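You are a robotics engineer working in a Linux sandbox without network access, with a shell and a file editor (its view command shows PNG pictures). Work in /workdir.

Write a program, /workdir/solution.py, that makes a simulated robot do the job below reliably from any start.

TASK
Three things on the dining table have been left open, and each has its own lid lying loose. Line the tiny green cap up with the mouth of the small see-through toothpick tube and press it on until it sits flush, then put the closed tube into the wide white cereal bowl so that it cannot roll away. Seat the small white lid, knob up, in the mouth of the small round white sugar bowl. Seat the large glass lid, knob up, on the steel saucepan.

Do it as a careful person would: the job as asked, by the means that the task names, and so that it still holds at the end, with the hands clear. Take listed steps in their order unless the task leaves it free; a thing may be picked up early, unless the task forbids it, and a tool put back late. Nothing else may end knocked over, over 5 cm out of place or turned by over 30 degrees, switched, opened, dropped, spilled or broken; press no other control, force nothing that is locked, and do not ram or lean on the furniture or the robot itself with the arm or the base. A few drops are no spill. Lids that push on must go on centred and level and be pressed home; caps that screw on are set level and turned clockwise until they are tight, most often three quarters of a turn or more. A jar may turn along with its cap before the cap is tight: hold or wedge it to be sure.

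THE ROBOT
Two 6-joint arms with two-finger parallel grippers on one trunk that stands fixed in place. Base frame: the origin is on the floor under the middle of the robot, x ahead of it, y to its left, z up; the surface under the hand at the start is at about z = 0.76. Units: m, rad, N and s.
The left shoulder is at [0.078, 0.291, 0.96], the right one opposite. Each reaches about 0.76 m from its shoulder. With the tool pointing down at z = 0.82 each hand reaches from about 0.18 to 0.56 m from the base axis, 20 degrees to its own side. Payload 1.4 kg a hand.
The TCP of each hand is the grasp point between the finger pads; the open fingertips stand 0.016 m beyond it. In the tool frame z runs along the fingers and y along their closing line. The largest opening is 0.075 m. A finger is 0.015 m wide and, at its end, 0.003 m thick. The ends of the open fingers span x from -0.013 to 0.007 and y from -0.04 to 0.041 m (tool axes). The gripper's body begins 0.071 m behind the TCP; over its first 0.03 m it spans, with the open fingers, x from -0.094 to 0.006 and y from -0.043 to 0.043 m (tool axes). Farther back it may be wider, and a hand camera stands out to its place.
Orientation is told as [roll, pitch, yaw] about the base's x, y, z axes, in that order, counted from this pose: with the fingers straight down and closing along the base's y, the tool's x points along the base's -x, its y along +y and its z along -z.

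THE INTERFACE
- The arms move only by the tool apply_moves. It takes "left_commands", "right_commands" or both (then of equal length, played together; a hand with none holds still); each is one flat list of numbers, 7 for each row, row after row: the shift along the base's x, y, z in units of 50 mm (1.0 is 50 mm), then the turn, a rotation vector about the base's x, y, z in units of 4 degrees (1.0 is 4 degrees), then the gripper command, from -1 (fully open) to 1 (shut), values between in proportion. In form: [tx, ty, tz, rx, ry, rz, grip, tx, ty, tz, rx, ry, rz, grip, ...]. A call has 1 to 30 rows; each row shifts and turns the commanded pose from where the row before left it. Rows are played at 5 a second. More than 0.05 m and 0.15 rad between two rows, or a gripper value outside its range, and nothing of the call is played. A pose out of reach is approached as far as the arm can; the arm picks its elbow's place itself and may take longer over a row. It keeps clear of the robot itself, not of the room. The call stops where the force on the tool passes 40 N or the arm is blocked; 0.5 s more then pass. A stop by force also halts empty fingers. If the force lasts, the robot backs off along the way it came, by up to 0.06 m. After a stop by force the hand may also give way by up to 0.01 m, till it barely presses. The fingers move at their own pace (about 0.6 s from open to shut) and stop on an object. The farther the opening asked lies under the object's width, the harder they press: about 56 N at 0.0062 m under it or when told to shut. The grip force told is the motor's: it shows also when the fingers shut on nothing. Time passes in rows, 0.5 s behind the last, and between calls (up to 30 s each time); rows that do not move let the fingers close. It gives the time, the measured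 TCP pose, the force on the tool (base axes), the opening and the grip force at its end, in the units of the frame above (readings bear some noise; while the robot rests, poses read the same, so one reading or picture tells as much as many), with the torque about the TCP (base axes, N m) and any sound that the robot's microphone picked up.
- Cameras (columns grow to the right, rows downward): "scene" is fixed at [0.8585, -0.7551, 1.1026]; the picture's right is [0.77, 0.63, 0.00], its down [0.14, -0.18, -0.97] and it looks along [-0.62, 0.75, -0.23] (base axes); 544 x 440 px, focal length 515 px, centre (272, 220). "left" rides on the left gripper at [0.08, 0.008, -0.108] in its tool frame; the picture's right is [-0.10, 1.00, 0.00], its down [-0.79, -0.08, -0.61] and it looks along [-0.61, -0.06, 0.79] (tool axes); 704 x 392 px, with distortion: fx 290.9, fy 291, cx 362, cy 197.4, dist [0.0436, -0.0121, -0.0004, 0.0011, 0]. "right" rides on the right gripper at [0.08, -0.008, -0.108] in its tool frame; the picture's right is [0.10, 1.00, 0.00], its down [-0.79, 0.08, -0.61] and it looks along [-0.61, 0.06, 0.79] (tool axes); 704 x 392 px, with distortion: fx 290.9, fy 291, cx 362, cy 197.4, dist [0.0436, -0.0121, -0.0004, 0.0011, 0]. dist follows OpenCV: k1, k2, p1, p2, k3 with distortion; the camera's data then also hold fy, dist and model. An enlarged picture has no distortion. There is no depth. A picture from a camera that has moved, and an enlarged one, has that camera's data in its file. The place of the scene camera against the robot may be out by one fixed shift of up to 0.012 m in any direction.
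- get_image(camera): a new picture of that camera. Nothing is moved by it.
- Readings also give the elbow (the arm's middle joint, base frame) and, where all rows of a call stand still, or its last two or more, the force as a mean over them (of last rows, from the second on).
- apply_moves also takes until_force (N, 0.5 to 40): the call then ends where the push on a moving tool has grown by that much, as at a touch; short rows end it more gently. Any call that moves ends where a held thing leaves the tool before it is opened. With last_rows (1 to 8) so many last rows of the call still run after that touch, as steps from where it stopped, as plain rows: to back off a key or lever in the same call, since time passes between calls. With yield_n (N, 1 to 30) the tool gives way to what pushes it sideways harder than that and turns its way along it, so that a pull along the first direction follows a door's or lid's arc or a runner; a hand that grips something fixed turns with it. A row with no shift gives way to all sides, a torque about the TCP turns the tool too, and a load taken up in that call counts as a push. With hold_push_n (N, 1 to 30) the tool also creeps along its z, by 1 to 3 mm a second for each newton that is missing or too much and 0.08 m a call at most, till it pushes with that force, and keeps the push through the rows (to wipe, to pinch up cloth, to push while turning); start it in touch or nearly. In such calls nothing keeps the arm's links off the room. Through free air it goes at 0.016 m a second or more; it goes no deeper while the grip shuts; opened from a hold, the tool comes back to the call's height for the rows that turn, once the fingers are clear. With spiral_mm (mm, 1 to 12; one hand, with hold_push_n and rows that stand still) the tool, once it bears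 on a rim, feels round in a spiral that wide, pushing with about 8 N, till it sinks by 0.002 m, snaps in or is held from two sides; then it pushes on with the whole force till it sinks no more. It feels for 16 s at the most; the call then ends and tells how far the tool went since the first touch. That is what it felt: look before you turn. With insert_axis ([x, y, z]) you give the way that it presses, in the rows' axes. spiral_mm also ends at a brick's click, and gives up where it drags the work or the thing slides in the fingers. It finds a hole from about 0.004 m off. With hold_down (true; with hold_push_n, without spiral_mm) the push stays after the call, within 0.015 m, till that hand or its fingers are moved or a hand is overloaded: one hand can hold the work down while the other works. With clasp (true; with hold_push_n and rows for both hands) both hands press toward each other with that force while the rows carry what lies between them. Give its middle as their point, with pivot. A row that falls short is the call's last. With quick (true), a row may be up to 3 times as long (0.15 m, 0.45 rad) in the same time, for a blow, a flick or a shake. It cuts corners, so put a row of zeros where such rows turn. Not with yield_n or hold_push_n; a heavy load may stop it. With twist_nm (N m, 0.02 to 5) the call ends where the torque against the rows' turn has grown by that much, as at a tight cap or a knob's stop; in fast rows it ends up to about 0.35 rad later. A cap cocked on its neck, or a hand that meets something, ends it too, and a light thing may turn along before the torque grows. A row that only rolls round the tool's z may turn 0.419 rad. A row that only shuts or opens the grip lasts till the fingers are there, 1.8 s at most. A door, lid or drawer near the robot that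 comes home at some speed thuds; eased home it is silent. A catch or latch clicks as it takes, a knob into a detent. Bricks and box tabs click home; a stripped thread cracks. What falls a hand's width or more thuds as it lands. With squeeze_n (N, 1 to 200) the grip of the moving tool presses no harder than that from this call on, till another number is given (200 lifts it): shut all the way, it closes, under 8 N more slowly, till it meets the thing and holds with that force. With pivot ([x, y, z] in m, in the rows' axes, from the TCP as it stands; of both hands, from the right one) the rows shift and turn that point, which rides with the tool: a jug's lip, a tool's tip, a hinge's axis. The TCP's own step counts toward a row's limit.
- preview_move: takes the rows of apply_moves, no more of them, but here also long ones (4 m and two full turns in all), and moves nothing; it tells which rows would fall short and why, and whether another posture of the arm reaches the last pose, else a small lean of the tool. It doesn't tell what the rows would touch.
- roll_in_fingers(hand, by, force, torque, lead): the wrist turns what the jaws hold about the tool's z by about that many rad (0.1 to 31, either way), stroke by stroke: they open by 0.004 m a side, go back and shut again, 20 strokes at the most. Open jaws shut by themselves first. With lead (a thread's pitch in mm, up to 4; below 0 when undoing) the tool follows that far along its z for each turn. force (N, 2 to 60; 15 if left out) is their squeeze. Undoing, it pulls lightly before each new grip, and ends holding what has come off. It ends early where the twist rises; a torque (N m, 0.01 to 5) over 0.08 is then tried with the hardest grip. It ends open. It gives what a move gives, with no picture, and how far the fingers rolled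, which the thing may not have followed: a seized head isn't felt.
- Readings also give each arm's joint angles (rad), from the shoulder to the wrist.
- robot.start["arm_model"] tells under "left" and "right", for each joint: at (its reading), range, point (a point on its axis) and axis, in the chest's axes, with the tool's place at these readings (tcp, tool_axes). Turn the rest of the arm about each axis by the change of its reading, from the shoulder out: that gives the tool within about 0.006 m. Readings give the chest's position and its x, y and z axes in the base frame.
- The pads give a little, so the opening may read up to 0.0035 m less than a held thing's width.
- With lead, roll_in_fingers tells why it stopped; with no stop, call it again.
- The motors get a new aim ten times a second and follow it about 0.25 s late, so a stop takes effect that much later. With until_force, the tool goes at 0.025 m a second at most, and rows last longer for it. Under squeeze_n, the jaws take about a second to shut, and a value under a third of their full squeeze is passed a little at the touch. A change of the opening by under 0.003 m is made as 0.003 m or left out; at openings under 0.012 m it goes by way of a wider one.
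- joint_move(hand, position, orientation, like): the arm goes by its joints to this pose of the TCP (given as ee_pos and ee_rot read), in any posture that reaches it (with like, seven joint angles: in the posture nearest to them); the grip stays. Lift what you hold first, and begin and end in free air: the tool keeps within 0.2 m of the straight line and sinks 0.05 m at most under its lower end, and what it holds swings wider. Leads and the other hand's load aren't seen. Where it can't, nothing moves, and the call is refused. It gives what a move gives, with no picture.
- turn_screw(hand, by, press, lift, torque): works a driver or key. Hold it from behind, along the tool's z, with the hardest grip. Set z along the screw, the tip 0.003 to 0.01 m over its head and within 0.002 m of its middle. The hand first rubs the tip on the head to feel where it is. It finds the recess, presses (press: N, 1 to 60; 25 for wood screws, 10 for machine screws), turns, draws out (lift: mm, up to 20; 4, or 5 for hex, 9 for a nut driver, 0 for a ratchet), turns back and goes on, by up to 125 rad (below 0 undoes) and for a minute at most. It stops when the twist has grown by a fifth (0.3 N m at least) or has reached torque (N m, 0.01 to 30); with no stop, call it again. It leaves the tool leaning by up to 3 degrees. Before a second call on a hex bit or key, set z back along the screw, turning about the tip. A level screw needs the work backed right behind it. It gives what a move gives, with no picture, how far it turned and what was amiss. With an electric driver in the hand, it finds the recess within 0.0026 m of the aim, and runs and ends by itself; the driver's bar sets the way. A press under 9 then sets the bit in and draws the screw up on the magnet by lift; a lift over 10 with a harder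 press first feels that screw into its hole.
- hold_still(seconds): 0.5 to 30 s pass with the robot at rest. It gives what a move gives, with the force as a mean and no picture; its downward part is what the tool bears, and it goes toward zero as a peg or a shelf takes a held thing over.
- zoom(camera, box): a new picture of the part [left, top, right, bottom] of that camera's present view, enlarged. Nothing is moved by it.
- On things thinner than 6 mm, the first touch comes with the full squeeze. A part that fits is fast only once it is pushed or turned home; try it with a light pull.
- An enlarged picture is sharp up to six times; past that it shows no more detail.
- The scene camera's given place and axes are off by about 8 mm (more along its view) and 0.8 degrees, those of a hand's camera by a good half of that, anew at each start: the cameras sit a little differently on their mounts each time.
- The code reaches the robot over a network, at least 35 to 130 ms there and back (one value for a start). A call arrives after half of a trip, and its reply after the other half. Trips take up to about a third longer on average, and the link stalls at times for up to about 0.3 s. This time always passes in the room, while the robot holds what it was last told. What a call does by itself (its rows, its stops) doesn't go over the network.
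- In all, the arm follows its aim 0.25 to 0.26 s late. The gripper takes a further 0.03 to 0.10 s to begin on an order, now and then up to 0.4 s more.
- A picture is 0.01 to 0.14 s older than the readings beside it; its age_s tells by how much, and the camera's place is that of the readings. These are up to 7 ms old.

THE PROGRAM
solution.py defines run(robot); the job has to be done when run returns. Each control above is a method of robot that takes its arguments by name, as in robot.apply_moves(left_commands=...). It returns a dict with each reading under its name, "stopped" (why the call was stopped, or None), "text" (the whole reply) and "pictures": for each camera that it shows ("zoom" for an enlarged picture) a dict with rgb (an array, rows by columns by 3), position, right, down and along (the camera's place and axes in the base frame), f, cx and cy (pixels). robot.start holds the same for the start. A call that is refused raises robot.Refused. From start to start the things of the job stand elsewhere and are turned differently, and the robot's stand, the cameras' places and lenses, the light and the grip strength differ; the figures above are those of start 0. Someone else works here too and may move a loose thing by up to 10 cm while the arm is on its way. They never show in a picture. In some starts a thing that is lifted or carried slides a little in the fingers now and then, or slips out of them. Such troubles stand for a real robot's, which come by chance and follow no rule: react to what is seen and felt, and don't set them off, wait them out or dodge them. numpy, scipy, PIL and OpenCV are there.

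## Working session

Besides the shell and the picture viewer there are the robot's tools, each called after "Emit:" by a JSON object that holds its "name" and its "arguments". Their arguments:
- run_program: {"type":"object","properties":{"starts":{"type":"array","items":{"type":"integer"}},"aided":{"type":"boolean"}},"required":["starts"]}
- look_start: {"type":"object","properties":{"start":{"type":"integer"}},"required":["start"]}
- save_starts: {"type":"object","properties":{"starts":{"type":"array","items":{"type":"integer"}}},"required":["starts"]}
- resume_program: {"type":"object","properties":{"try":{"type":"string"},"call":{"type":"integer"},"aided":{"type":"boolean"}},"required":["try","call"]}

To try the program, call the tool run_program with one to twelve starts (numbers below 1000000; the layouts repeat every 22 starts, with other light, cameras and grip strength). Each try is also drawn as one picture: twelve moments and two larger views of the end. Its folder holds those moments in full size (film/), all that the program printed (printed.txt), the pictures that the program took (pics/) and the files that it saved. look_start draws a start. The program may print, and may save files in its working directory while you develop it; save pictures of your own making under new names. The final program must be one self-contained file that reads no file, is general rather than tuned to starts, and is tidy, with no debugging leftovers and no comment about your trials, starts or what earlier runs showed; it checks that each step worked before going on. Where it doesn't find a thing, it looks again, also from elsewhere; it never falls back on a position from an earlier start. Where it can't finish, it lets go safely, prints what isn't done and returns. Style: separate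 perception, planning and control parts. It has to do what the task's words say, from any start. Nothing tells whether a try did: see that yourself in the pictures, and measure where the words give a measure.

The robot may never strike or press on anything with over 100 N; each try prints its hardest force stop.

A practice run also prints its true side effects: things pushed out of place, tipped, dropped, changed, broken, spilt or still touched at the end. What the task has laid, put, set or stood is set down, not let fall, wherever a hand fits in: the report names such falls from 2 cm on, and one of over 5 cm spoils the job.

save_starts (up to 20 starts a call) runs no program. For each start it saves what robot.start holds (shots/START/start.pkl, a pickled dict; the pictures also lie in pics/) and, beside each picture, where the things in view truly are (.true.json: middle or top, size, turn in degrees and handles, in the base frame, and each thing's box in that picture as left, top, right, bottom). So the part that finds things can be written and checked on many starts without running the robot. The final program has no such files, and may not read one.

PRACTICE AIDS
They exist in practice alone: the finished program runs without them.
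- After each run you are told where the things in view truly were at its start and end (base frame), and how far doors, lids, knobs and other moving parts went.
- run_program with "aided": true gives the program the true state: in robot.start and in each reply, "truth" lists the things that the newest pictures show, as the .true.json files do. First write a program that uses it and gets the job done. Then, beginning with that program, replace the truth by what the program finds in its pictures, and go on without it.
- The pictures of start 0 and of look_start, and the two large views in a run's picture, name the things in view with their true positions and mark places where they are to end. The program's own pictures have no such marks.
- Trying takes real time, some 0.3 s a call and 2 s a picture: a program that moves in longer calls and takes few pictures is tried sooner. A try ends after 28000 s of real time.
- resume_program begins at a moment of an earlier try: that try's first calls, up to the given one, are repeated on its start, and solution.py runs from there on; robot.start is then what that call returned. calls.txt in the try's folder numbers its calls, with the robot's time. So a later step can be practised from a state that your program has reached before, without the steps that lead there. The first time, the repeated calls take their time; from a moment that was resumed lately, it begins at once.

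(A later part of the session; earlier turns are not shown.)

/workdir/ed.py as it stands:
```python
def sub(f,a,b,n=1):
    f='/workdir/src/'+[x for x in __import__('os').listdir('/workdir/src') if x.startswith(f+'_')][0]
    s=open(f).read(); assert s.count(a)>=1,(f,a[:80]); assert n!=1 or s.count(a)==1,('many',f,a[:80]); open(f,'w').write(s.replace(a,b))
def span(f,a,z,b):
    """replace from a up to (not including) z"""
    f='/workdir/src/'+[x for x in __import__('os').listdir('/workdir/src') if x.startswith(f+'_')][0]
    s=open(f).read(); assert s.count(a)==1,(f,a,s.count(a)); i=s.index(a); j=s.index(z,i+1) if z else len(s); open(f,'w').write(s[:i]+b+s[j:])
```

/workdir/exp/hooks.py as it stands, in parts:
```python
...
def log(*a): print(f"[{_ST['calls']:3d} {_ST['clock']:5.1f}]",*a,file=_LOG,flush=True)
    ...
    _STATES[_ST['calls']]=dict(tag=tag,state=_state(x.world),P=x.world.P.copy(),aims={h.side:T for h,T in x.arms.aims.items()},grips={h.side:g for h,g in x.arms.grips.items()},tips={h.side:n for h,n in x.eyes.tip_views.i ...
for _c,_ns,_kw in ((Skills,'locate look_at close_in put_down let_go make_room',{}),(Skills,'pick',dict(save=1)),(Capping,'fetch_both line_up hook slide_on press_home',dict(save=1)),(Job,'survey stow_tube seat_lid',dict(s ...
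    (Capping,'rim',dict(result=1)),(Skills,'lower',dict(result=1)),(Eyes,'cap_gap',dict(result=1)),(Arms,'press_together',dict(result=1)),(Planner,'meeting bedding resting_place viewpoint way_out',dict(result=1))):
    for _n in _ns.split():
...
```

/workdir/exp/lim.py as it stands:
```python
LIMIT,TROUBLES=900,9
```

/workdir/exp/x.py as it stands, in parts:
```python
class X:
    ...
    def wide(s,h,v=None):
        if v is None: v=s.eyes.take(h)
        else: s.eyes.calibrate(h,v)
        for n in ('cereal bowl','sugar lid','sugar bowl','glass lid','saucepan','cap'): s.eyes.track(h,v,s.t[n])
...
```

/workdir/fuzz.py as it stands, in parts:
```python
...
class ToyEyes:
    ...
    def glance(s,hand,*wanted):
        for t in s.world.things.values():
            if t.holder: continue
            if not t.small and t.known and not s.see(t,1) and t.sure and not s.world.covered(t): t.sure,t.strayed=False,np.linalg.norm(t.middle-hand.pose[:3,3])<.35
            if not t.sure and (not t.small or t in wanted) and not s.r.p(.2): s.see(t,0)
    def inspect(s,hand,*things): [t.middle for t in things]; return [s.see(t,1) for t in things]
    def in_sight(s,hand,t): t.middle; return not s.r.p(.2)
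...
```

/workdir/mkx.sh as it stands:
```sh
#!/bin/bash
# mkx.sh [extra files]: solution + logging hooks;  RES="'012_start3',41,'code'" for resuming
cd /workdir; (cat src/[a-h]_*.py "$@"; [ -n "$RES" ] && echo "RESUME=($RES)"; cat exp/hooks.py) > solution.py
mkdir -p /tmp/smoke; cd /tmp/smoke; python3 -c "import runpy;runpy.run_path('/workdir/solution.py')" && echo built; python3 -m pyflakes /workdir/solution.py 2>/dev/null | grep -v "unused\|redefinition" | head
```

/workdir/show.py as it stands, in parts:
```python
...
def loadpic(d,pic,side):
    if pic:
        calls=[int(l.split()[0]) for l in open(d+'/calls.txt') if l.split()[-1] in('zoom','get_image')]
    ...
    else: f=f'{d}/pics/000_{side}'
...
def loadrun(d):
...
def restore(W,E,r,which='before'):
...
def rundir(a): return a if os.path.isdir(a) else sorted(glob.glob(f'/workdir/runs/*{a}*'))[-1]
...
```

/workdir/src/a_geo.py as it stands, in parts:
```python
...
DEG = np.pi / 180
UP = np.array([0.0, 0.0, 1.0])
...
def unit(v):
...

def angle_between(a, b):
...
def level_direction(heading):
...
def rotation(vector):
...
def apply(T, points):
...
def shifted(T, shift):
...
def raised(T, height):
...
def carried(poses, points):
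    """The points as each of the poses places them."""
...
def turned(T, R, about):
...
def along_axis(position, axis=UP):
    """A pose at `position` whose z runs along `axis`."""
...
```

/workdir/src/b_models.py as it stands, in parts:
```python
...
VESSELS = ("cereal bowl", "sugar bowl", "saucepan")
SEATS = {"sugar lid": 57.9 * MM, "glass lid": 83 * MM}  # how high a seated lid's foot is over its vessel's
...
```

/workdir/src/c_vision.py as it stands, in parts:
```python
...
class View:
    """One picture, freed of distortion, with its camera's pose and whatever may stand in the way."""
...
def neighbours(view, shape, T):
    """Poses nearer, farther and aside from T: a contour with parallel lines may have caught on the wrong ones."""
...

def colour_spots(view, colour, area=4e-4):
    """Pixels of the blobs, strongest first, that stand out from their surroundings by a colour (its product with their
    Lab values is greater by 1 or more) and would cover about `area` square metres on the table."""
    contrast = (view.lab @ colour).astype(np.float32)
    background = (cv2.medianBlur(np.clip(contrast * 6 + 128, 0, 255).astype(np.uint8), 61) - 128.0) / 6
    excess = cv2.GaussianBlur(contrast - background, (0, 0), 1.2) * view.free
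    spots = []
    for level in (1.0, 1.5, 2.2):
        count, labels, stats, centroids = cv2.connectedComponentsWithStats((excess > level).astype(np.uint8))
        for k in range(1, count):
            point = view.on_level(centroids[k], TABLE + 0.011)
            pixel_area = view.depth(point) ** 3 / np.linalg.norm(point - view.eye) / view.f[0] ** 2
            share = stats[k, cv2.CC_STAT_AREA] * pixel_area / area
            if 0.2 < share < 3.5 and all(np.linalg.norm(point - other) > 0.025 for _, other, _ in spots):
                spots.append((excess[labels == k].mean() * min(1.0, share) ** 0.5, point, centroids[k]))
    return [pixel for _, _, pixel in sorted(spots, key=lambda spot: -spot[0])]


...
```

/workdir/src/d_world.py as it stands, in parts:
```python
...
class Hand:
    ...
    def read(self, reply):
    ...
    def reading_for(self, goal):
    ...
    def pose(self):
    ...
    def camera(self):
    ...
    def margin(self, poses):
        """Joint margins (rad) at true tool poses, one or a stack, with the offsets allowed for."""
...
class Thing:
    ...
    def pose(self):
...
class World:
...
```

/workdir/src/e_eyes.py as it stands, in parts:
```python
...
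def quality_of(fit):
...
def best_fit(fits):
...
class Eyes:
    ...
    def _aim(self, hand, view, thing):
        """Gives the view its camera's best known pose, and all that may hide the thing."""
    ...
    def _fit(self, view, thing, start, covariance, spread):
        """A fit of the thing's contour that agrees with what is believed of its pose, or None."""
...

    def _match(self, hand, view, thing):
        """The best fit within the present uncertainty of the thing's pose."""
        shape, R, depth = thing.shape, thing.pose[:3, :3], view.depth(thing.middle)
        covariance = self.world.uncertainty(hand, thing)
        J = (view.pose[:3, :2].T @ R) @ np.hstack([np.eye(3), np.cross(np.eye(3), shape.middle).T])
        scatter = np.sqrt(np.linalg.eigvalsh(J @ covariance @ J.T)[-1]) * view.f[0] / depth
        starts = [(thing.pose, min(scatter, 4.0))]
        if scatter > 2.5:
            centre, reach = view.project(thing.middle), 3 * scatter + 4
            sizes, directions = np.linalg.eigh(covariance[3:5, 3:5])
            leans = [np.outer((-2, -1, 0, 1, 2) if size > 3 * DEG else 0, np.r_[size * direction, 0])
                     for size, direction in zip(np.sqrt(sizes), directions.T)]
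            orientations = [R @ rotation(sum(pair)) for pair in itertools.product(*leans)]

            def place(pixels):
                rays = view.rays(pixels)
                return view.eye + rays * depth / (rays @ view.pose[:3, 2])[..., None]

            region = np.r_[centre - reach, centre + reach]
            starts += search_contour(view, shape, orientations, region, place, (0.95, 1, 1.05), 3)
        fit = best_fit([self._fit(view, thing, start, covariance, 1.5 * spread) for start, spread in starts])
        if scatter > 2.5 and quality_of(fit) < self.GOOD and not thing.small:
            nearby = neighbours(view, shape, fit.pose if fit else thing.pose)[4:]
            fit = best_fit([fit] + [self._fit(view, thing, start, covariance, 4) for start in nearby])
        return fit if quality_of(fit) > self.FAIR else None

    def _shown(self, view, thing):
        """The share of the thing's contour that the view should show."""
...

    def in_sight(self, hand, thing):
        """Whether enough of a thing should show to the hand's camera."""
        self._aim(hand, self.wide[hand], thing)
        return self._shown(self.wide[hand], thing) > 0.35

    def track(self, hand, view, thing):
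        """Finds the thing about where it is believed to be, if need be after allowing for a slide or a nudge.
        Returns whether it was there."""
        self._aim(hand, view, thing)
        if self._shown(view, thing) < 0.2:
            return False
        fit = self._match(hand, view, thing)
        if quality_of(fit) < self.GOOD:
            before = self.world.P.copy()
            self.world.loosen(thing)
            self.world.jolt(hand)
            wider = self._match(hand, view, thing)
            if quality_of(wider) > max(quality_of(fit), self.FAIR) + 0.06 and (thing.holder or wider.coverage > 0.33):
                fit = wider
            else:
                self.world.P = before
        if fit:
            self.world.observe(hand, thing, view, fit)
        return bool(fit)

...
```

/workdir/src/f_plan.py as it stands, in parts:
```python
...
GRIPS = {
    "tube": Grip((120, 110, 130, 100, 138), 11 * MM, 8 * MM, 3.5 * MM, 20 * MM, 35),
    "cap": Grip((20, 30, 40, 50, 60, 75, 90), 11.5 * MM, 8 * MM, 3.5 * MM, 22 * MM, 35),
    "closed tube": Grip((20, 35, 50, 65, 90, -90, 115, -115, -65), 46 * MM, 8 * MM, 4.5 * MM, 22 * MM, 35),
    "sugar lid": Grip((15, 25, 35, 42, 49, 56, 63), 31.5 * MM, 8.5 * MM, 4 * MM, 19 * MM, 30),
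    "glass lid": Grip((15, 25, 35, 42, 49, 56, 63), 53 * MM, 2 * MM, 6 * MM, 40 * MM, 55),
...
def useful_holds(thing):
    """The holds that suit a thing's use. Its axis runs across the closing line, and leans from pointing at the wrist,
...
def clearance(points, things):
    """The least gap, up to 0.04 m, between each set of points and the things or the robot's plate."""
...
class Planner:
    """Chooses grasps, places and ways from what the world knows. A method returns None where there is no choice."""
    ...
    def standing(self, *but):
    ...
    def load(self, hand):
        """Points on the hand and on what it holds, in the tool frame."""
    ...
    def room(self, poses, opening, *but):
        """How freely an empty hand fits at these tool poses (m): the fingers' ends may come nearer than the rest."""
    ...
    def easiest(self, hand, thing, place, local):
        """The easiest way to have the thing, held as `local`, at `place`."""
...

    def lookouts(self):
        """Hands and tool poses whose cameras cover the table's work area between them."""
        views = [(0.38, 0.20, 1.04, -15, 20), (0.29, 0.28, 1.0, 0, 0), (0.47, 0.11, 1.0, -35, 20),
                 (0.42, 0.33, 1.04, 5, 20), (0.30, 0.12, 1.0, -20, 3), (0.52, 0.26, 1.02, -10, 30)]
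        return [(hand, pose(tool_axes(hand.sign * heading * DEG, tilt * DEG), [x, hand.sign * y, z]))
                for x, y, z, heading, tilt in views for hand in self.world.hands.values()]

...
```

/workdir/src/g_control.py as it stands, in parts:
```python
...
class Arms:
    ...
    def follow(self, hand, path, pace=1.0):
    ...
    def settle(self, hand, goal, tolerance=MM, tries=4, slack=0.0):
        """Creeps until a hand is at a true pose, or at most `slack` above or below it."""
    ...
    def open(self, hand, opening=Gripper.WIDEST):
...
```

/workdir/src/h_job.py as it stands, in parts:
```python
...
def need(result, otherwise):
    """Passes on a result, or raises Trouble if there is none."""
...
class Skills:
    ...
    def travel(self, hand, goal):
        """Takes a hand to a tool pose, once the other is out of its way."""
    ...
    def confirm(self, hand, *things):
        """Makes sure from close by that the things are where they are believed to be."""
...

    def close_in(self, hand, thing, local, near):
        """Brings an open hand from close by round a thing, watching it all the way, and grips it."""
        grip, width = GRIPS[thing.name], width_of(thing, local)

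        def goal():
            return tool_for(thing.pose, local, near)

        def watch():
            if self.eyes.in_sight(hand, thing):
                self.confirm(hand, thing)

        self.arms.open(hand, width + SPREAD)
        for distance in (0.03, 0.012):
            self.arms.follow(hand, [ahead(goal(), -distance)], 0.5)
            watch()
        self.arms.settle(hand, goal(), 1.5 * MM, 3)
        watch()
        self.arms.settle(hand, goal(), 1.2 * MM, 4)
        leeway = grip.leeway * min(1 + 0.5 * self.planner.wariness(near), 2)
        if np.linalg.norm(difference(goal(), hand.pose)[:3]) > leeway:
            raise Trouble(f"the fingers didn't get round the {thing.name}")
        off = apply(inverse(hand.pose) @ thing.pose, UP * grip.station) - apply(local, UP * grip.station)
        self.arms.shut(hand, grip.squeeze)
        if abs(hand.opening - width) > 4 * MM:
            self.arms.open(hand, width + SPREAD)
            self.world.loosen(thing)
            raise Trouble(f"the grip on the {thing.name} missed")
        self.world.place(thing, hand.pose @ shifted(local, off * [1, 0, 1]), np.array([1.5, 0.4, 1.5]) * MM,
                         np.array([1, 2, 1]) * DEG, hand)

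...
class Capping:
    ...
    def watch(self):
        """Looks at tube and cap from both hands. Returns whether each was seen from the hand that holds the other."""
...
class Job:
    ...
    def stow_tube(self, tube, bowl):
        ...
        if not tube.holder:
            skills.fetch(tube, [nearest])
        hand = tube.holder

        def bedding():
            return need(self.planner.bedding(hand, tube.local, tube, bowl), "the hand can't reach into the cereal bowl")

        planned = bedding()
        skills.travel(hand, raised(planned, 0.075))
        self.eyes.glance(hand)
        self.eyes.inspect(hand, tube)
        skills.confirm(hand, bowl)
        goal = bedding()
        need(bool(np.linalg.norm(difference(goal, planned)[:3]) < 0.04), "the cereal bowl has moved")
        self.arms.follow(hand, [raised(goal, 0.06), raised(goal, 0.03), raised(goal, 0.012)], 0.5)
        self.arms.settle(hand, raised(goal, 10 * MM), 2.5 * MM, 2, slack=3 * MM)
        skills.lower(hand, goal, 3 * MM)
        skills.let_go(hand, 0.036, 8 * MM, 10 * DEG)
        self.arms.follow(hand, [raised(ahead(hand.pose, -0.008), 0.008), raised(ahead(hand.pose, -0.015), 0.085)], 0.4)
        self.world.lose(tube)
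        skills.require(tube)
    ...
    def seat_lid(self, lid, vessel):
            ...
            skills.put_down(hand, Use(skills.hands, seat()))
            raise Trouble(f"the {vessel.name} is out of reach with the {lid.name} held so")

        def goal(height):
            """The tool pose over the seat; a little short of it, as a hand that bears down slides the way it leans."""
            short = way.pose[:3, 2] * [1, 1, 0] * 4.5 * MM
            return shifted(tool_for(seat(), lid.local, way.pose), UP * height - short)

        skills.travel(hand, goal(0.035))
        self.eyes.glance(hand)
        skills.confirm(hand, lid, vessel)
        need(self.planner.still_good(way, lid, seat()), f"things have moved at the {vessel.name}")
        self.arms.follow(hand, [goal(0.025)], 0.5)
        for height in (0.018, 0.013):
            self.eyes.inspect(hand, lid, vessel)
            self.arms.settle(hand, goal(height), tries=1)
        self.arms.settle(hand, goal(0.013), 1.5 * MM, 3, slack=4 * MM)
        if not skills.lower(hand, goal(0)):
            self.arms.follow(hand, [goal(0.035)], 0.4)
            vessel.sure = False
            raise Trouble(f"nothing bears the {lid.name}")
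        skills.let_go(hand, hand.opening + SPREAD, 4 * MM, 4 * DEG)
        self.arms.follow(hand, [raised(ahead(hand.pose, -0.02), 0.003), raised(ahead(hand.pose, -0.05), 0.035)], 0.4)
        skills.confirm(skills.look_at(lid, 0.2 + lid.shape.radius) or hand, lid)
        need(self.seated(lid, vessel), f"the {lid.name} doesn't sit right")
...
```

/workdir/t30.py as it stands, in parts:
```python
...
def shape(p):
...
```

```bash
cd /workdir && cp -r src /tmp/src_030 && cat ed.py && cat > /tmp/e1.py <<'E'
exec(open('/workdir/ed.py').read())
sub('c','''def colour_spots(''','''def tilts(T, pivot):
    """Poses tilted a little to all sides from T, as a lid may have turned about where it is gripped."""
    return [turned(T, rotation(T[:3, :3] @ level_direction(heading * DEG) * angle * DEG), pivot)
            for angle, first in ((2, 0), (4, 22.5)) for heading in np.arange(first, 360, 45)]


def colour_spots(''')
sub('e','''            nearby = neighbours(view, shape, fit.pose if fit else thing.pose)[4:]
''','''            T = fit.pose if fit else thing.pose
            nearby = tilts(thing.pose, thing.holder.pose[:3, 3]) if thing.holder else neighbours(view, shape, T)[4:]
''')
span('e','    def in_sight(self','    def track(','''    def _sight(self, hand, thing):
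        """How much of a thing should show to the hand's camera, as a share of what is enough."""
        self._aim(hand, self.wide[hand], thing)
        return min(self._shown(self.wide[hand], thing) / 0.35, 1)

    def in_sight(self, hand, thing):
        return self._sight(hand, thing) == 1

    def vantage(self, hand, thing, poses):
        """The first of these tool poses that has a thing in sight, or else the one that shows the most of it."""
        reading, sights = hand.reading, []
        for T in poses:
            hand.reading = hand.reading_for(T)
            sights.append(self._sight(hand, thing))
        hand.reading = reading
        return poses[np.argmax(sights)]

''')
sub('f','''    def lookouts(self):''','''    def steps_back(self, hand, goal):
        """The tool pose `goal`, and those a little way back from it at which the hand and its load have room."""
        back = unit(goal[:3, :3] @ hand.mount[:3, 3] * [1, 1, 0])
        poses = np.array([shifted(goal, back * step) for step in (0.04, 0.08)])
        free = clearance(carried(poses, self.load(hand)), self.standing()) > 0.015
        return [goal, *poses[free & (hand.margin(poses) > 0)]]

    def lookouts(self):''')
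sub('h','''    def close_in(self''','''    def bring_over(self, hand, goal, vessel, *others):
        """Carries a load to a tool pose over a vessel, and makes sure of where the vessel and these others are: from a
        little way back, if the vessel wouldn't be in sight there."""
        vantage = self.eyes.vantage(hand, vessel, self.planner.steps_back(hand, goal))
        self.travel(hand, vantage)
        self.eyes.glance(hand)
        self.confirm(hand, *others, vessel)
        if vantage is not goal:
            self.arms.follow(hand, [goal], 0.5)

    def close_in(self''')
sub('h','''        skills.travel(hand, raised(planned, 0.075))
        self.eyes.glance(hand)
        self.eyes.inspect(hand, tube)
        skills.confirm(hand, bowl)
''','''        skills.bring_over(hand, raised(planned, 0.075), bowl)
        self.eyes.inspect(hand, tube)
''')
sub('h','''        skills.travel(hand, goal(0.035))
        self.eyes.glance(hand)
        skills.confirm(hand, lid, vessel)
''','''        skills.bring_over(hand, goal(0.035), vessel, lid)
''')
E
python3 /tmp/e1.py; diff -r /tmp/src_030 src | grep -c '^[<>]'; awk 'length>120' src/[a-h]_*.py
cat > t47.py <<'E'
# held lids: old and new tracking on the recorded looks
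exec(open('/workdir/show.py').read().split("if __name__")[0])
from multiprocessing import Pool
fits=[]; _o=World.observe
def obs(s,h,t,v,f): fits.append(f); return _o(s,h,t,v,f)
World.observe=obs
def one(d):
    rec,W,E=loadrun(d); out=[]
    for i,r in enumerate(rec):
        if r['kind']!='track' or r['thing'] not in SEATS or not r['before']['things'][r['thing']][0]: continue
        if r['ok'] and r['fit'][1]>0.68: continue
        v=View(loadpic(d,r['pic'],r['side'])); h=W.hands[r['side']]; th=W.things[r['thing']]; restore(W,E,r); fits.clear()
        ok=E.track(h,v,th); a=r['after']['things'][r['thing']][1]
        dq=(fits[0].quality if ok else 0)-(r['fit'][1] if r['ok'] else 0)
        out.append((os.path.basename(d),i,r['thing'],r['ok'],ok,round(fits[0].quality,2) if ok else 0,round(dq,2),round(np.linalg.norm(apply(a,th.shape.middle)-apply(th.local,th.shape.middle))*1000,1),round(np.degrees(angle_between(a[:3,2],th.local[:3,2])),1)))
    return out
res=sum(Pool(os.cpu_count()).map(one,sorted(glob.glob('/workdir/runs/030_*')+glob.glob('/workdir/runs/028_*'))),[])
print(len(res))
for x in res:
    if x[3]!=x[4] or not x[4] or abs(x[6])>0.02 or x[7]>0.6 or x[8]>0.6: print(*x)
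E
timeout 550 python3 t47.py
```

```text
def sub(f,a,b,n=1):
    f='/workdir/src/'+[x for x in __import__('os').listdir('/workdir/src') if x.startswith(f+'_')][0]
    s=open(f).read(); assert s.count(a)>=1,(f,a[:80]); assert n!=1 or s.count(a)==1,('many',f,a[:80]); open(f,'w').write(s.replace(a,b))
def span(f,a,z,b):
    """replace from a up to (not including) z"""
    f='/workdir/src/'+[x for x in __import__('os').listdir('/workdir/src') if x.startswith(f+'_')][0]
    s=open(f).read(); assert s.count(a)==1,(f,a,s.count(a)); i=s.index(a); j=s.index(z,i+1) if z else len(s); open(f,'w').write(s[:i]+b+s[j:])
52
93
028_start133 155 glass lid True True 0.64 0.06 1.2 0.5
028_start133 157 glass lid True True 0.59 -0.03 0.0 0.0
028_start133 159 glass lid True True 0.59 -0.03 0.0 0.0
030_start212 120 glass lid True False 0 -0.55 4.1 5.6
030_start212 122 glass lid True True 0.55 -0.04 0.0 0.0
030_start212 124 glass lid False False 0 0 0.0 0.0
030_start217 120 glass lid True True 0.57 -0.04 0.0 0.0
030_start221 139 glass lid False True 0.55 0.55 1.2 3.0
030_start221 141 glass lid False False 0 0 0.0 0.0
030_start221 145 glass lid False True 0.55 0.55 1.1 3.0
030_start221 147 glass lid False True 0.55 0.55 1.1 3.1
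030_start221 150 glass lid True False 0 -0.56 1.6 3.2
030_start221 152 glass lid True True 0.53 -0.03 0.0 0.0
030_start243 140 glass lid True True 0.64 -0.04 0.0 0.0
030_start243 142 glass lid True True 0.64 -0.04 0.0 0.0
030_start243 144 glass lid True True 0.64 -0.03 0.0 0.0
```

```bash
cd /workdir && cat > /tmp/e2.py <<'E'
exec(open('/workdir/ed.py').read())
span('e','''        if scatter > 2.5 and quality_of(fit) < self.GOOD and not thing.small:''','''        return fit if quality_of(fit) > self.FAIR''','''        others = [lambda T: tilts(T, thing.holder.pose[:3, 3])] * 2 if thing.holder else []
        for nearby in others + [lambda T: neighbours(view, shape, T)[4:]]:
            if scatter > 2.5 and quality_of(fit) < self.GOOD and not thing.small:
                starts = nearby(fit.pose if fit else thing.pose)
                fit = best_fit([fit] + [self._fit(view, thing, start, covariance, 4) for start in starts])
''')
E
python3 /tmp/e2.py; time timeout 550 python3 t47.py; ./lg 030_start212 "#1(19|2[0-6]) " 170
```

```text
93
028_start133 155 glass lid True True 0.65 0.07 1.2 0.5
028_start133 157 glass lid True True 0.59 -0.03 0.0 0.0
028_start133 159 glass lid True True 0.59 -0.03 0.0 0.0
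030_start212 120 glass lid True True 0.58 0.03 2.4 0.4
030_start212 122 glass lid True True 0.55 -0.04 0.0 0.0
030_start212 124 glass lid False False 0 0 0.0 0.0
030_start214 87 sugar lid True True 0.65 0.0 0.2 1.0
030_start217 120 glass lid True True 0.66 0.05 0.5 0.2
030_start221 139 glass lid False True 0.6 0.6 2.0 3.1
030_start221 141 glass lid False True 0.6 0.6 2.1 3.2
030_start221 145 glass lid False True 0.55 0.55 1.3 2.2
030_start221 147 glass lid False True 0.62 0.62 2.1 3.2
030_start221 150 glass lid True True 0.59 0.03 0.2 0.1
030_start221 152 glass lid True True 0.53 -0.03 0.0 0.0
030_start243 140 glass lid True True 0.64 -0.04 0.0 0.0
030_start243 142 glass lid True True 0.64 -0.04 0.0 0.0
030_start243 144 glass lid True True 0.64 -0.03 0.0 0.0
[154 262.6] #119 track l saucepan OK f291 q[0.71] c0.35 in [-0.1 -0.4 -0.7] 0.0 at [590 264 806]
[155 262.6] #120 track l glass lid OK f504 q[0.55 0.33] c0.66 in [-0.4 -1.8 3.6] 5.6 at [590 264 904] ax [-0.04 0.09 0.99] 4.8s
[155 262.6] #121 track l saucepan OK f504 q[0.8 0.31] c0.31 in [-0.1 -0.2 -1 ] 0.3 at [590 264 806]
[157 269.7] #122 track l glass lid OK f513 q[0.59 0.56] c0.65 in [-0.1 0 0.3] 0.1 at [587 266 901] ax [0 0 1] 2.9s
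[157 269.7] #123 track l saucepan OK f513 q[0.8 0.8] c0.32 in [0.9 0 -0.6] 0.1 at [590 264 806]
[159 274.1] #124 track l glass lid MISS f513 q[0.39 0.35] c0.68 3.0s
[170 294.7] #125 track l cereal bowl OK f291 q[0.88] c1.00 in [2.2 -0.1 0 ] 0.2 at [606 59 794]
[170 294.7] #126 track l saucepan OK f291 q[0.64 0.63] c0.42 in [0 0.7 -0.8] 0.1 at [590 264 806] 1.9s
real	7m37.196s
user	12m38.461s
sys	0m2.099s
```

```bash
cd /workdir && cat > /tmp/e3.py <<'E'
exec(open('/workdir/ed.py').read())
span('e','''        others = [lambda T: tilts''','''        return fit if quality_of(fit) > self.FAIR''','''        if scatter > 2.5 and quality_of(fit) < self.GOOD and not thing.small:
            fit = self._improve(view, thing, fit, covariance)
''')
sub('e','''    def _match(self''','''    def _improve(self, view, thing, fit, covariance):
        """Fits anew from poses round a middling fit, whose contour may have caught on the wrong lines."""
        def best_of(starts):
            return best_fit([fit] + [self._fit(view, thing, start, covariance, 4) for start in starts])

        for _ in range(2):
            if thing.holder and quality_of(fit) < self.FAIR + 0.1:
                fit = best_of(tilts((fit or thing).pose, thing.holder.pose[:3, 3]))
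        return best_of(neighbours(view, thing.shape, (fit or thing).pose)[4:])

    def _match(self''')
E
python3 /tmp/e3.py; sed -i "s#sorted(glob.glob('/workdir/runs/030_\*')+glob.glob('/workdir/runs/028_\*'))#['/workdir/runs/030_start221','/workdir/runs/030_start212']#" t47.py; time timeout 550 python3 t47.py
python3 - <<'E'
s=open('/workdir/fuzz.py').read()
print(s[s.index('    def inspect'):])
E
python3 - <<'E'
import pickle
R=pickle.load(open('/workdir/runs/030_start243/rec.pkl','rb'))
print({k:v['tag'] for k,v in R['states'].items()})
E
```

```text
15
030_start221 139 glass lid False True 0.6 0.6 2.0 3.1
030_start221 141 glass lid False True 0.6 0.6 2.1 3.2
030_start221 145 glass lid False True 0.55 0.55 1.3 2.2
030_start221 147 glass lid False True 0.61 0.61 2.0 3.1
030_start221 150 glass lid True True 0.59 0.03 0.2 0.1
030_start221 152 glass lid True True 0.53 -0.03 0.0 0.0
030_start212 120 glass lid True True 0.58 0.03 2.4 0.4
030_start212 122 glass lid True True 0.55 -0.04 0.0 0.0
030_start212 124 glass lid False False 0 0 0.0 0.0
    def inspect(s,hand,*things): [t.middle for t in things]; return [s.see(t,1) for t in things]
    def in_sight(s,hand,t): t.middle; return not s.r.p(.2)
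    def cap_gap(s,hand,c): c.middle; return .003 if s.r.p(.2) else None if s.r.p(.2) else 0.0005
Eyes=ToyEyes
_lower=Skills.lower
Skills.lower=lambda s,*a: (_lower(s,*a),not s.arms.robot.p(.08))[1]
_rim=Capping.rim
def rim(s):
    r=_rim(s); r=np.array([-1,0,-.5]) if -5<r[2]<0 else r; return r+(s.arms.robot.rng.normal(0,4,3) if s.arms.robot.p(.15) else 0)
Capping.rim=rim
def one(i):
    r=Toy(i); t=time.process_time(); buf=io.StringIO()
    try:
        with contextlib.redirect_stdout(buf): run(r)
        L=buf.getvalue().strip().split('\n'); out=f'{len(L)-1} troubles; {L[-1]}'+(f' HELD {[x[0] for x in r.held.values()]}' if r.held else '')
    except Exception: out='CRASH '+' | '.join(x.strip() for x in traceback.format_exc().split('\n')[-12:] if 'File' in x or 'Error' in x).replace('/workdir/src/','')
    open('/tmp/fuzz.txt','a').write(f'{i} rate{r.rate} calls{r.calls} slips{r.slips} {time.process_time()-t:.0f}s {out}\n'); open(f'/tmp/fz/{i}.txt','w').write(buf.getvalue())
os.makedirs('/tmp/fz',exist_ok=True); open('/tmp/fuzz.txt','w')
with Pool(2) as Pl: Pl.map(one,eval(sys.argv[1]),1)

{0: 'survey', 6: 'pick', 24: 'pick', 39: 'line_up', 58: 'hook', 61: 'slide_on', 65: 'press_home', 107: 'pick', 142: 'pick', 179: 'pick', 200: 'seat_lid', 208: 'seat_lid', 216: 'seat_lid', 224: 'seat_lid', 232: 'seat_lid', 240: 'seat_lid'}
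real	1m20.179s
user	1m42.819s
sys	0m0.359s
```

```bash
cd /workdir && sed -i 's/^    def in_sight(s,hand,t): .*/&\n    def vantage(s,hand,t,poses): t.middle; return poses[s.r.rng.integers(len(poses))] if s.r.p(.3) else poses[0]/' fuzz.py && sed -i "s/'locate look_at close_in put_down let_go make_room'/'locate look_at close_in put_down let_go make_room bring_over'/; s/(Eyes,'cap_gap',dict(result=1))/(Eyes,'cap_gap vantage',dict(result=1))/" exp/hooks.py && RES="'030_start243',200,'pass'" ./mkx.sh exp/lim.py
```

```text
built
```

Emit:
{"name": "resume_program", "arguments": {"try": "030_start243", "call": 200}}

```text
start 243: the program ran to its end; ended at 622 s after 51 calls; force stops 0; side effects: none; picture: runs/031_start243/film.png
truly, at the start (base frame, m): sugar bowl lid middle [0.529, -0.14, 0.778], turned -9.0 degrees; sugar bowl middle [0.691, -0.2, 0.792], turned -160.0 degrees; toothpick tube middle [0.625, -0.001, 0.77], turned 90.0 degrees; cereal bowl middle [0.75, -0.031, 0.794], turned 95.0 degrees; saucepan lid middle [0.474, 0.249, 0.789], turned 32.0 degrees; saucepan middle [0.73, 0.313, 0.809], turned 90.0 degrees; lid middle [0.6, 0.09, 0.769], turned 90.0 degrees
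truly, at the end (base frame, m): sugar bowl lid middle [0.692, -0.201, 0.836], turned 15.0 degrees; sugar bowl middle [0.691, -0.201, 0.792], turned -161.0 degrees; toothpick tube middle [0.75, -0.034, 0.779], turned 57.0 degrees; cereal bowl middle [0.75, -0.031, 0.794], turned 95.0 degrees; saucepan lid middle [0.731, 0.23, 0.875], turned 80.0 degrees; saucepan middle [0.73, 0.313, 0.809], turned 90.0 degrees
Trouble: the saucepan isn't where it was
Trouble: the saucepan isn't where it was
Trouble: the saucepan isn't where it was
All done.
```

```bash
cd /workdir && ./lg 031_start243 . 150 | grep -v "track . \(cereal\|sugar\)\|>> locate" | head -75
```

```text
[200 0.0] >> stow_tube closed tube cereal bowl
[200 0.0] >> seat_lid sugar lid sugar bowl
[200 0.0] == seated sugar lid True [1.6 0.2 -0.7] 0.3
[200 0.0] >> seat_lid glass lid saucepan
[200 0.0] >> look_at saucepan 0.2600 glass lid saucepan
[200 0.0] == viewpoint right [0.718 0.232 0.806] -> T[635 143 853]z[0.67 0.54 -0.5 ] 
[201 435.9] mv l15 [616 314 961] F[8 0 -3] o40.0 ['stops so far: 1'] off [-1.4 0.5 -0.1] 0.8
[202 442.2] mv r28 [634 156 877] F[7 6 -1] o74.6 ['stops so far: 1'] off [-2.1 6.1 10.3] 1.2
[203 442.2] #0 track r saucepan OK f291 q[0.62 0.61] c0.93 in [-7.3 0.8 -1 ] 0.7 at [720 230 806] 3.9s
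[203 442.2] >> bring_over left T[714 231 927]z[0.88 -0.12 -0.46] saucepan glass lid
[203 442.2] == vantage left saucepan -> T[675 238 927]z[0.88 -0.12 -0.46] 
[204 452.8] mv r28 [347 -324 1028] F[3 0 1] o74.6 ['stops so far: 1'] off [-1.8 4.9 4.9] 1.4
[205 456.5] mv l15 [679 240 940] F[-8 1 -3] o40.0 ['stops so far: 1'] off [-2.4 0.5 1.7] 0.7
[207 456.5] #2 track l glass lid OK f357 q[0.61 0.6 ] c0.96 in [0 -0.1 0 ] 0.1 at [675 239 910] ax [0.01 0 1 ] 4.7s
[208 456.5] #3 track l glass lid OK f358 q[0.6 0.6] c0.96 in [0 0 -0] 0.0 at [675 238 910] ax [0.01 0 1 ] 2.3s
[208 456.5] !! TROUBLE in bring_over the saucepan isn't where it was
[208 456.5] >> seat_lid glass lid saucepan
[208 456.5] >> look_at saucepan 0.2600 glass lid saucepan
[208 456.5] == viewpoint right [0.72 0.23 0.806] -> T[636 142 853]z[0.68 0.54 -0.5 ] 
[209 468.4] mv l15 [629 322 938] F[7 -1 -4] o40.0 ['stops so far: 1'] off [-1.9 0.9 -2.1] 1.1
[210 474.9] mv r29 [637 155 872] F[10 8 -2] o74.6 ['stops so far: 1'] off [-2.3 6.6 1.9] 1.3
[211 474.9] #4 track r saucepan OK f291 q[0.59 0.58] c0.91 in [7.5 -3 0.9] 0.7 at [720 230 806] 2.7s
[211 474.9] >> bring_over left T[714 229 927]z[0.86 0.23 -0.46] saucepan glass lid
[211 474.9] == vantage left saucepan -> T[675 221 927]z[0.86 0.23 -0.46] 
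[212 484.2] mv r28 [344 -324 1027] F[4 0 3] o74.6 ['stops so far: 1'] off [-3.9 5.4 5.7] 1.7
[213 487.9] mv l15 [679 218 941] F[-8 3 -3] o39.7 ['stops so far: 1'] off [-1.5 -2.6 3.3] 1.1
[215 487.9] #5 track l glass lid OK f358 q[0.61 0.61] c0.96 in [0 0 -0.1] 0.2 at [676 218 911] ax [0 0.01 1 ] 4.0s
[216 487.9] #6 track l glass lid OK f358 q[0.61 0.61] c0.95 in [0 0 -0] 0.0 at [676 218 911] ax [0 0.01 1 ] 2.3s
[216 487.9] !! TROUBLE in bring_over the saucepan isn't where it was
[216 487.9] >> seat_lid glass lid saucepan
[216 487.9] >> look_at saucepan 0.2600 glass lid saucepan
[216 487.9] == viewpoint right [0.72 0.23 0.806] -> T[636 142 853]z[0.68 0.54 -0.5 ] 
[217 498.9] mv l15 [628 319 939] F[8 -2 -4] o39.7 ['stops so far: 1'] off [-2.7 0.3 -1.5] 1.0
[218 505.4] mv r29 [637 154 877] F[7 6 0] o74.6 ['stops so far: 1'] off [-0.9 5.3 11.7] 1.4
[219 505.4] #7 track r saucepan OK f291 q[0.6 0.59] c0.93 in [-7.9 3.4 -0.2] 0.8 at [720 230 806] 3.9s
[219 505.4] >> bring_over left T[715 233 927]z[0.77 -0.45 -0.46] saucepan glass lid
[219 505.4] == vantage left saucepan -> T[648 277 927]z[0.77 -0.45 -0.46] 
[220 516.0] mv r28 [346 -323 1032] F[4 0 2] o74.6 ['stops so far: 1'] off [-2.6 5.9 8.2] 1.6
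[221 520.1] mv l17 [654 277 943] F[0 0 -1] o39.7 ['stops so far: 1'] off [-1.9 -1.4 5.6] 0.6
[223 520.1] #11 track l glass lid OK f360 q[0.58 0.58] c0.95 in [0 0 0] 0.1 at [648 274 913] ax [0.01 0 1 ] 11.4s
[224 520.1] #12 track l glass lid OK f360 q[0.58 0.57] c0.95 in [0 0 -0.1] 0.0 at [648 275 912] ax [0.01 0 1 ] 6.8s
[224 520.1] !! TROUBLE in bring_over the saucepan isn't where it was
[224 520.1] >> seat_lid glass lid saucepan
[224 520.1] >> look_at saucepan 0.2600 glass lid saucepan
[224 520.1] == viewpoint right [0.72 0.23 0.806] -> T[636 142 853]z[0.68 0.54 -0.5 ] 
[225 545.5] mv l15 [651 337 937] F[-5 -2 -3] o39.7 ['stops so far: 1'] off [-4 -1.6 -4.1] 1.1
[226 552.0] mv r29 [636 152 870] F[11 9 -2] o74.6 ['stops so far: 1'] off [-2.9 3.5 -0.8] 1.2
[227 552.0] #13 track r saucepan OK f291 q[0.61 0.61] c0.93 in [1.9 -1 0.6] 0.2 at [720 230 806] 3.9s
[227 552.0] >> bring_over left T[714 231 927]z[0.88 -0.12 -0.46] saucepan glass lid
[227 552.0] == vantage left saucepan -> T[636 246 927]z[0.88 -0.12 -0.46] 
[228 562.6] mv r28 [345 -323 1028] F[4 0 3] o74.6 ['stops so far: 1'] off [-3.2 6.5 5 ] 1.5
[229 566.3] mv l15 [641 247 936] F[9 0 -4] o39.7 ['stops so far: 1'] off [-2.3 -0.6 -2 ] 1.2
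[230 566.3] #15 track l saucepan OK f291 q[0.71] c0.32 in [0.5 2.4 0.9] 0.4 at [720 230 806]
[231 566.3] #16 track l glass lid OK f360 q[0.59 0.58] c0.95 in [0 0 0.1] 0.1 at [636 246 904] ax [0.02 0 1 ] 5.3s
[231 566.3] #17 track l saucepan OK f360 q[0.7] c0.33 in [0.1 0.2 0.1] 0.0 at [720 230 806]
[232 574.6] mv l7 [719 232 943] F[-11 1 -4] o39.7 ['stops so far: 1'] off [-1.9 0.2 2.3] 0.7
[233 575.9] mv l3 [720 231 931] F[0 1 0] o39.7 ['stops so far: 1'] off [-1.4 -0.4 0.4] 0.9
[234 575.9] #18 track l glass lid OK f291 q[0.58 0.58] c0.94 in [0 0 -0] 0.0 at [715 230 898] ax [0.01 0 1 ] 3.0s
[235 580.2] mv l2 [719 230 920] F[0 0 -1] o39.7 ['stops so far: 1'] off [-2 -0.9 -3.2] 0.5
[236 580.2] #19 track l glass lid OK f291 q[0.58 0.58] c0.94 in [0 0 0] 0.0 at [714 230 888] ax [0.01 0 1 ] 3.0s
[236 580.2] #20 track l saucepan OK f291 q[0.61 0.61] c0.35 in [0.4 -0.5 0.9] 0.1 at [720 230 806] 4.0s
[237 588.4] mv l2 [721 231 916] F[2 -1 -1] o39.7 ['stops so far: 1'] off [-1 -0.5 -1.5] 0.5
[238 589.7] mv l3 [723 229 918] F[-4 1 -2] o39.7 ['stops so far: 1'] off [1 -2.3 3.7] 0.6
[239 591.5] mv l6 [723 232 910] F[1 0 -1] o39.7 ['stops so far: 1'] off [0.9 0.2 0.5] 0.3
[240 592.8] mv l3 [724 232 910] F[0 0 0] o39.7 ['stops so far: 1'] off [1.6 0.4 3.9] 0.7
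[241 594.2] mv l4 [724 229 909] F[1 0 1] o39.7 ['stops so far: 1'] off [2.2 -2.1 6.5] 1.1
[242 595.9] mv l5 [723 229 908] F[-2 0 -1] o39.7 ['stops so far: 1']
[242 595.9] == lower left T[715 231 892]z[0.88 -0.12 -0.46] -> True 
[242 595.9] >> let_go left 0.0617 0.0040 0.0698
[243 597.4] mv l3 [722 228 907] F[-2 1 -1] o61.8 ['stops so far: 1']
[244 599.6] mv l8 [675 234 961] F[7 -1 0] o61.8 ['stops so far: 1'] off [-2.8 -0.5 -3.2] 1.0
[244 599.6] >> look_at glass lid 0.2893
[244 599.6] == viewpoint left [0.718 0.228 0.876] -> T[589 234 973]z[0.64 -0.07 -0.77] 
[245 601.2] mv l3 [675 234 961] F[6 -1 0] o74.9 ['stops so far: 1']
[246 604.9] mv l15 [596 233 980] F[-1 1 -3] o74.9 ['stops so far: 1'] off [-1.5 -1.1 -2.4] 1.0
```

```bash
cd /workdir && cat > t48.py <<'E'
exec(open('/workdir/show.py').read().split("if __name__")[0])
d=rundir('030_start243'); rec,W,E=loadrun(d); P=Planner(W)
for i in (131,151):
    restore(W,E,rec[i],'after'); lid,pan=W.things['glass lid'],W.things['saucepan']; h=W.hands['left']
    for dx in (0,.01,.02,.03,.05):
        seat=along_axis(pan.pose[:3,3]+UP*SEATS['glass lid']+[dx,0,0])
        print(i,dx,[(l,round(P.easiest(h,lid,lid.pose,x).merit,2).item(),round(P.easiest(h,lid,seat,x).merit,2).item()) for l,x in zip(GRIPS['glass lid'].leans,useful_holds(lid))][3:])
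E
python3 t48.py; python3 - <<'E'
import glob,re,numpy as np
c={'cereal bowl':[],'saucepan':[],'sugar bowl':[]}
for f in glob.glob('/workdir/runs/02[3489]_*/log.txt')+glob.glob('/workdir/runs/030_*/log.txt'):
    L=open(f).read().split('\n')
    for i,l in enumerate(L):
        m=re.search(r'track . (cereal bowl|saucepan|sugar bowl) OK f\d+ q\[.*?\] c([\d.]+)',l)
        if m and i and re.search(r'track . (closed tube|glass lid|sugar lid) ',L[i-1]) and ' f291 ' not in l: c[m.group(1)].append(float(m.group(2)))
for k,v in c.items(): print(k,len(v),np.percentile(v,[0,2,10,50,90]))
E
```

```text
131 0 [(42, 0.79, -inf), (49, 0.78, -inf), (56, 0.77, 0.75), (63, -inf, 0.77)]
131 0.01 [(42, 0.79, -inf), (49, 0.78, -inf), (56, 0.77, 0.68), (63, -inf, 0.76)]
131 0.02 [(42, 0.79, -inf), (49, 0.78, -inf), (56, 0.77, 0.51), (63, -inf, 0.75)]
131 0.03 [(42, 0.79, -inf), (49, 0.78, -inf), (56, 0.77, -inf), (63, -inf, 0.63)]
131 0.05 [(42, 0.79, -inf), (49, 0.78, -inf), (56, 0.77, -inf), (63, -inf, -inf)]
151 0 [(42, -inf, -inf), (49, -inf, -inf), (56, 0.58, 0.75), (63, 0.76, 0.77)]
151 0.01 [(42, -inf, -inf), (49, -inf, -inf), (56, 0.58, 0.67), (63, 0.76, 0.76)]
151 0.02 [(42, -inf, -inf), (49, -inf, -inf), (56, 0.58, 0.49), (63, 0.76, 0.75)]
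151 0.03 [(42, -inf, -inf), (49, -inf, -inf), (56, 0.58, -inf), (63, 0.76, 0.63)]
151 0.05 [(42, -inf, -inf), (49, -inf, -inf), (56, 0.58, -inf), (63, 0.76, -inf)]
cereal bowl 53 [0.31  0.332 0.41  0.47  0.57 ]
saucepan 151 [0.2  0.24 0.3  0.37 0.39]
sugar bowl 174 [0.4    0.4446 0.49   0.55   0.66  ]
```

```bash
cd /workdir && cp /tmp/src_030/f_plan.py /tmp/src_030/h_job.py src/ && cat > /tmp/e4.py <<'E'
exec(open('/workdir/ed.py').read())
span('e','    def _sight(self','    def track(','''    def in_sight(self, hand, thing):
        """Whether enough of a thing should show to the hand's camera."""
        self._aim(hand, self.wide[hand], thing)
        return self._shown(self.wide[hand], thing) > (0.25 if thing.name in VESSELS else 0.35)

''')
sub('h','''    def close_in(self''','''    def watch(self, hand, *things):
        """Confirms those of the things that are in sight. Returns whether all were."""
        shown = [thing for thing in things if self.eyes.in_sight(hand, thing)]
        if shown:
            self.confirm(hand, *shown)
        return len(shown) == len(things)

    def close_in(self''')
sub('h','''        def watch():
            if self.eyes.in_sight(hand, thing):
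                self.confirm(hand, thing)

''','')
sub('h','''0.5)
            watch()
''','''0.5)
            self.watch(hand, thing)
''')
sub('h','''3)
        watch()
''','''3)
        self.watch(hand, thing)
''')
sub('h','''        if self.eyes.in_sight(hand, thing):
            self.confirm(hand, thing)
        need(thing.sure''','''        self.watch(hand, thing)
        need(thing.sure''')
sub('h','''        skills.confirm(hand, bowl)
''','''        skills.watch(hand, bowl)
''')
sub('h','''        skills.confirm(hand, lid, vessel)
''','''        confirmed = skills.watch(hand, lid, vessel)
''')
sub('h','''            self.eyes.inspect(hand, lid, vessel)
            self.arms.settle(hand, goal(height), tries=1)
''','''            if confirmed:
                self.eyes.inspect(hand, lid, vessel)
            else:
                confirmed = skills.watch(hand, lid, vessel)
            self.arms.settle(hand, goal(height), tries=1)
''')
E
python3 /tmp/e4.py; diff -r /tmp/src_030 src; python3 unused.py; RES="'030_start243',200,'pass'" ./mkx.sh exp/lim.py
```

```text
diff -r /tmp/src_030/c_vision.py src/c_vision.py
193a194,199
> def tilts(T, pivot):
>     """Poses tilted a little to all sides from T, as a lid may have turned about where it is gripped."""
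>     return [turned(T, rotation(T[:3, :3] @ level_direction(heading * DEG) * angle * DEG), pivot)
>             for angle, first in ((2, 0), (4, 22.5)) for heading in np.arange(first, 360, 45)]
> 
> 
diff -r /tmp/src_030/e_eyes.py src/e_eyes.py
87a88,97
>     def _improve(self, view, thing, fit, covariance):
>         """Fits anew from poses round a middling fit, whose contour may have caught on the wrong lines."""
>         def best_of(starts):
>             return best_fit([fit] + [self._fit(view, thing, start, covariance, 4) for start in starts])
> 
>         for _ in range(2):
>             if thing.holder and quality_of(fit) < self.FAIR + 0.1:
>                 fit = best_of(tilts((fit or thing).pose, thing.holder.pose[:3, 3]))
>         return best_of(neighbours(view, thing.shape, (fit or thing).pose)[4:])
> 
110,111c120
<             nearby = neighbours(view, shape, fit.pose if fit else thing.pose)[4:]
<             fit = best_fit([fit] + [self._fit(view, thing, start, covariance, 4) for start in nearby])
---
>             fit = self._improve(view, thing, fit, covariance)
124c133
<         return self._shown(self.wide[hand], thing) > 0.35
---
>         return self._shown(self.wide[hand], thing) > (0.25 if thing.name in VESSELS else 0.35)
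diff -r /tmp/src_030/h_job.py src/h_job.py
85a86,92
>     def watch(self, hand, *things):
>         """Confirms those of the things that are in sight. Returns whether all were."""
>         shown = [thing for thing in things if self.eyes.in_sight(hand, thing)]
>         if shown:
>             self.confirm(hand, *shown)
>         return len(shown) == len(things)
> 
93,96d99
<         def watch():
<             if self.eyes.in_sight(hand, thing):
<                 self.confirm(hand, thing)
< 
100c103
<             watch()
---
>             self.watch(hand, thing)
102c105
<         watch()
---
>         self.watch(hand, thing)
191,192c194
<         if self.eyes.in_sight(hand, thing):
<             self.confirm(hand, thing)
---
>         self.watch(hand, thing)
404c406
<         skills.confirm(hand, bowl)
---
>         skills.watch(hand, bowl)
454c456
<         skills.confirm(hand, lid, vessel)
---
>         confirmed = skills.watch(hand, lid, vessel)
458c460,463
<             self.eyes.inspect(hand, lid, vessel)
---
>             if confirmed:
>                 self.eyes.inspect(hand, lid, vessel)
>             else:
>                 confirmed = skills.watch(hand, lid, vessel)
built
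```

Emit:
{"name": "resume_program", "arguments": {"try": "030_start243", "call": 200}}

```text
start 243: the program ran to its end; ended at 517 s after 27 calls; force stops 0; side effects: none; picture: runs/032_start243/film.png
truly, at the start (base frame, m): sugar bowl lid middle [0.529, -0.14, 0.778], turned -9.0 degrees; sugar bowl middle [0.691, -0.2, 0.792], turned -160.0 degrees; toothpick tube middle [0.625, -0.001, 0.77], turned 90.0 degrees; cereal bowl middle [0.75, -0.031, 0.794], turned 95.0 degrees; saucepan lid middle [0.474, 0.249, 0.789], turned 32.0 degrees; saucepan middle [0.73, 0.313, 0.809], turned 90.0 degrees; lid middle [0.6, 0.09, 0.769], turned 90.0 degrees
truly, at the end (base frame, m): sugar bowl lid middle [0.692, -0.201, 0.836], turned 15.0 degrees; sugar bowl middle [0.691, -0.201, 0.792], turned -161.0 degrees; toothpick tube middle [0.75, -0.034, 0.779], turned 57.0 degrees; cereal bowl middle [0.75, -0.031, 0.794], turned 95.0 degrees; saucepan lid middle [0.728, 0.23, 0.876], turned 80.0 degrees; saucepan middle [0.73, 0.313, 0.809], turned 90.0 degrees
All done.
```

```bash
cd /workdir && ./mkx.sh exp/lim.py
```

```text
built
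```

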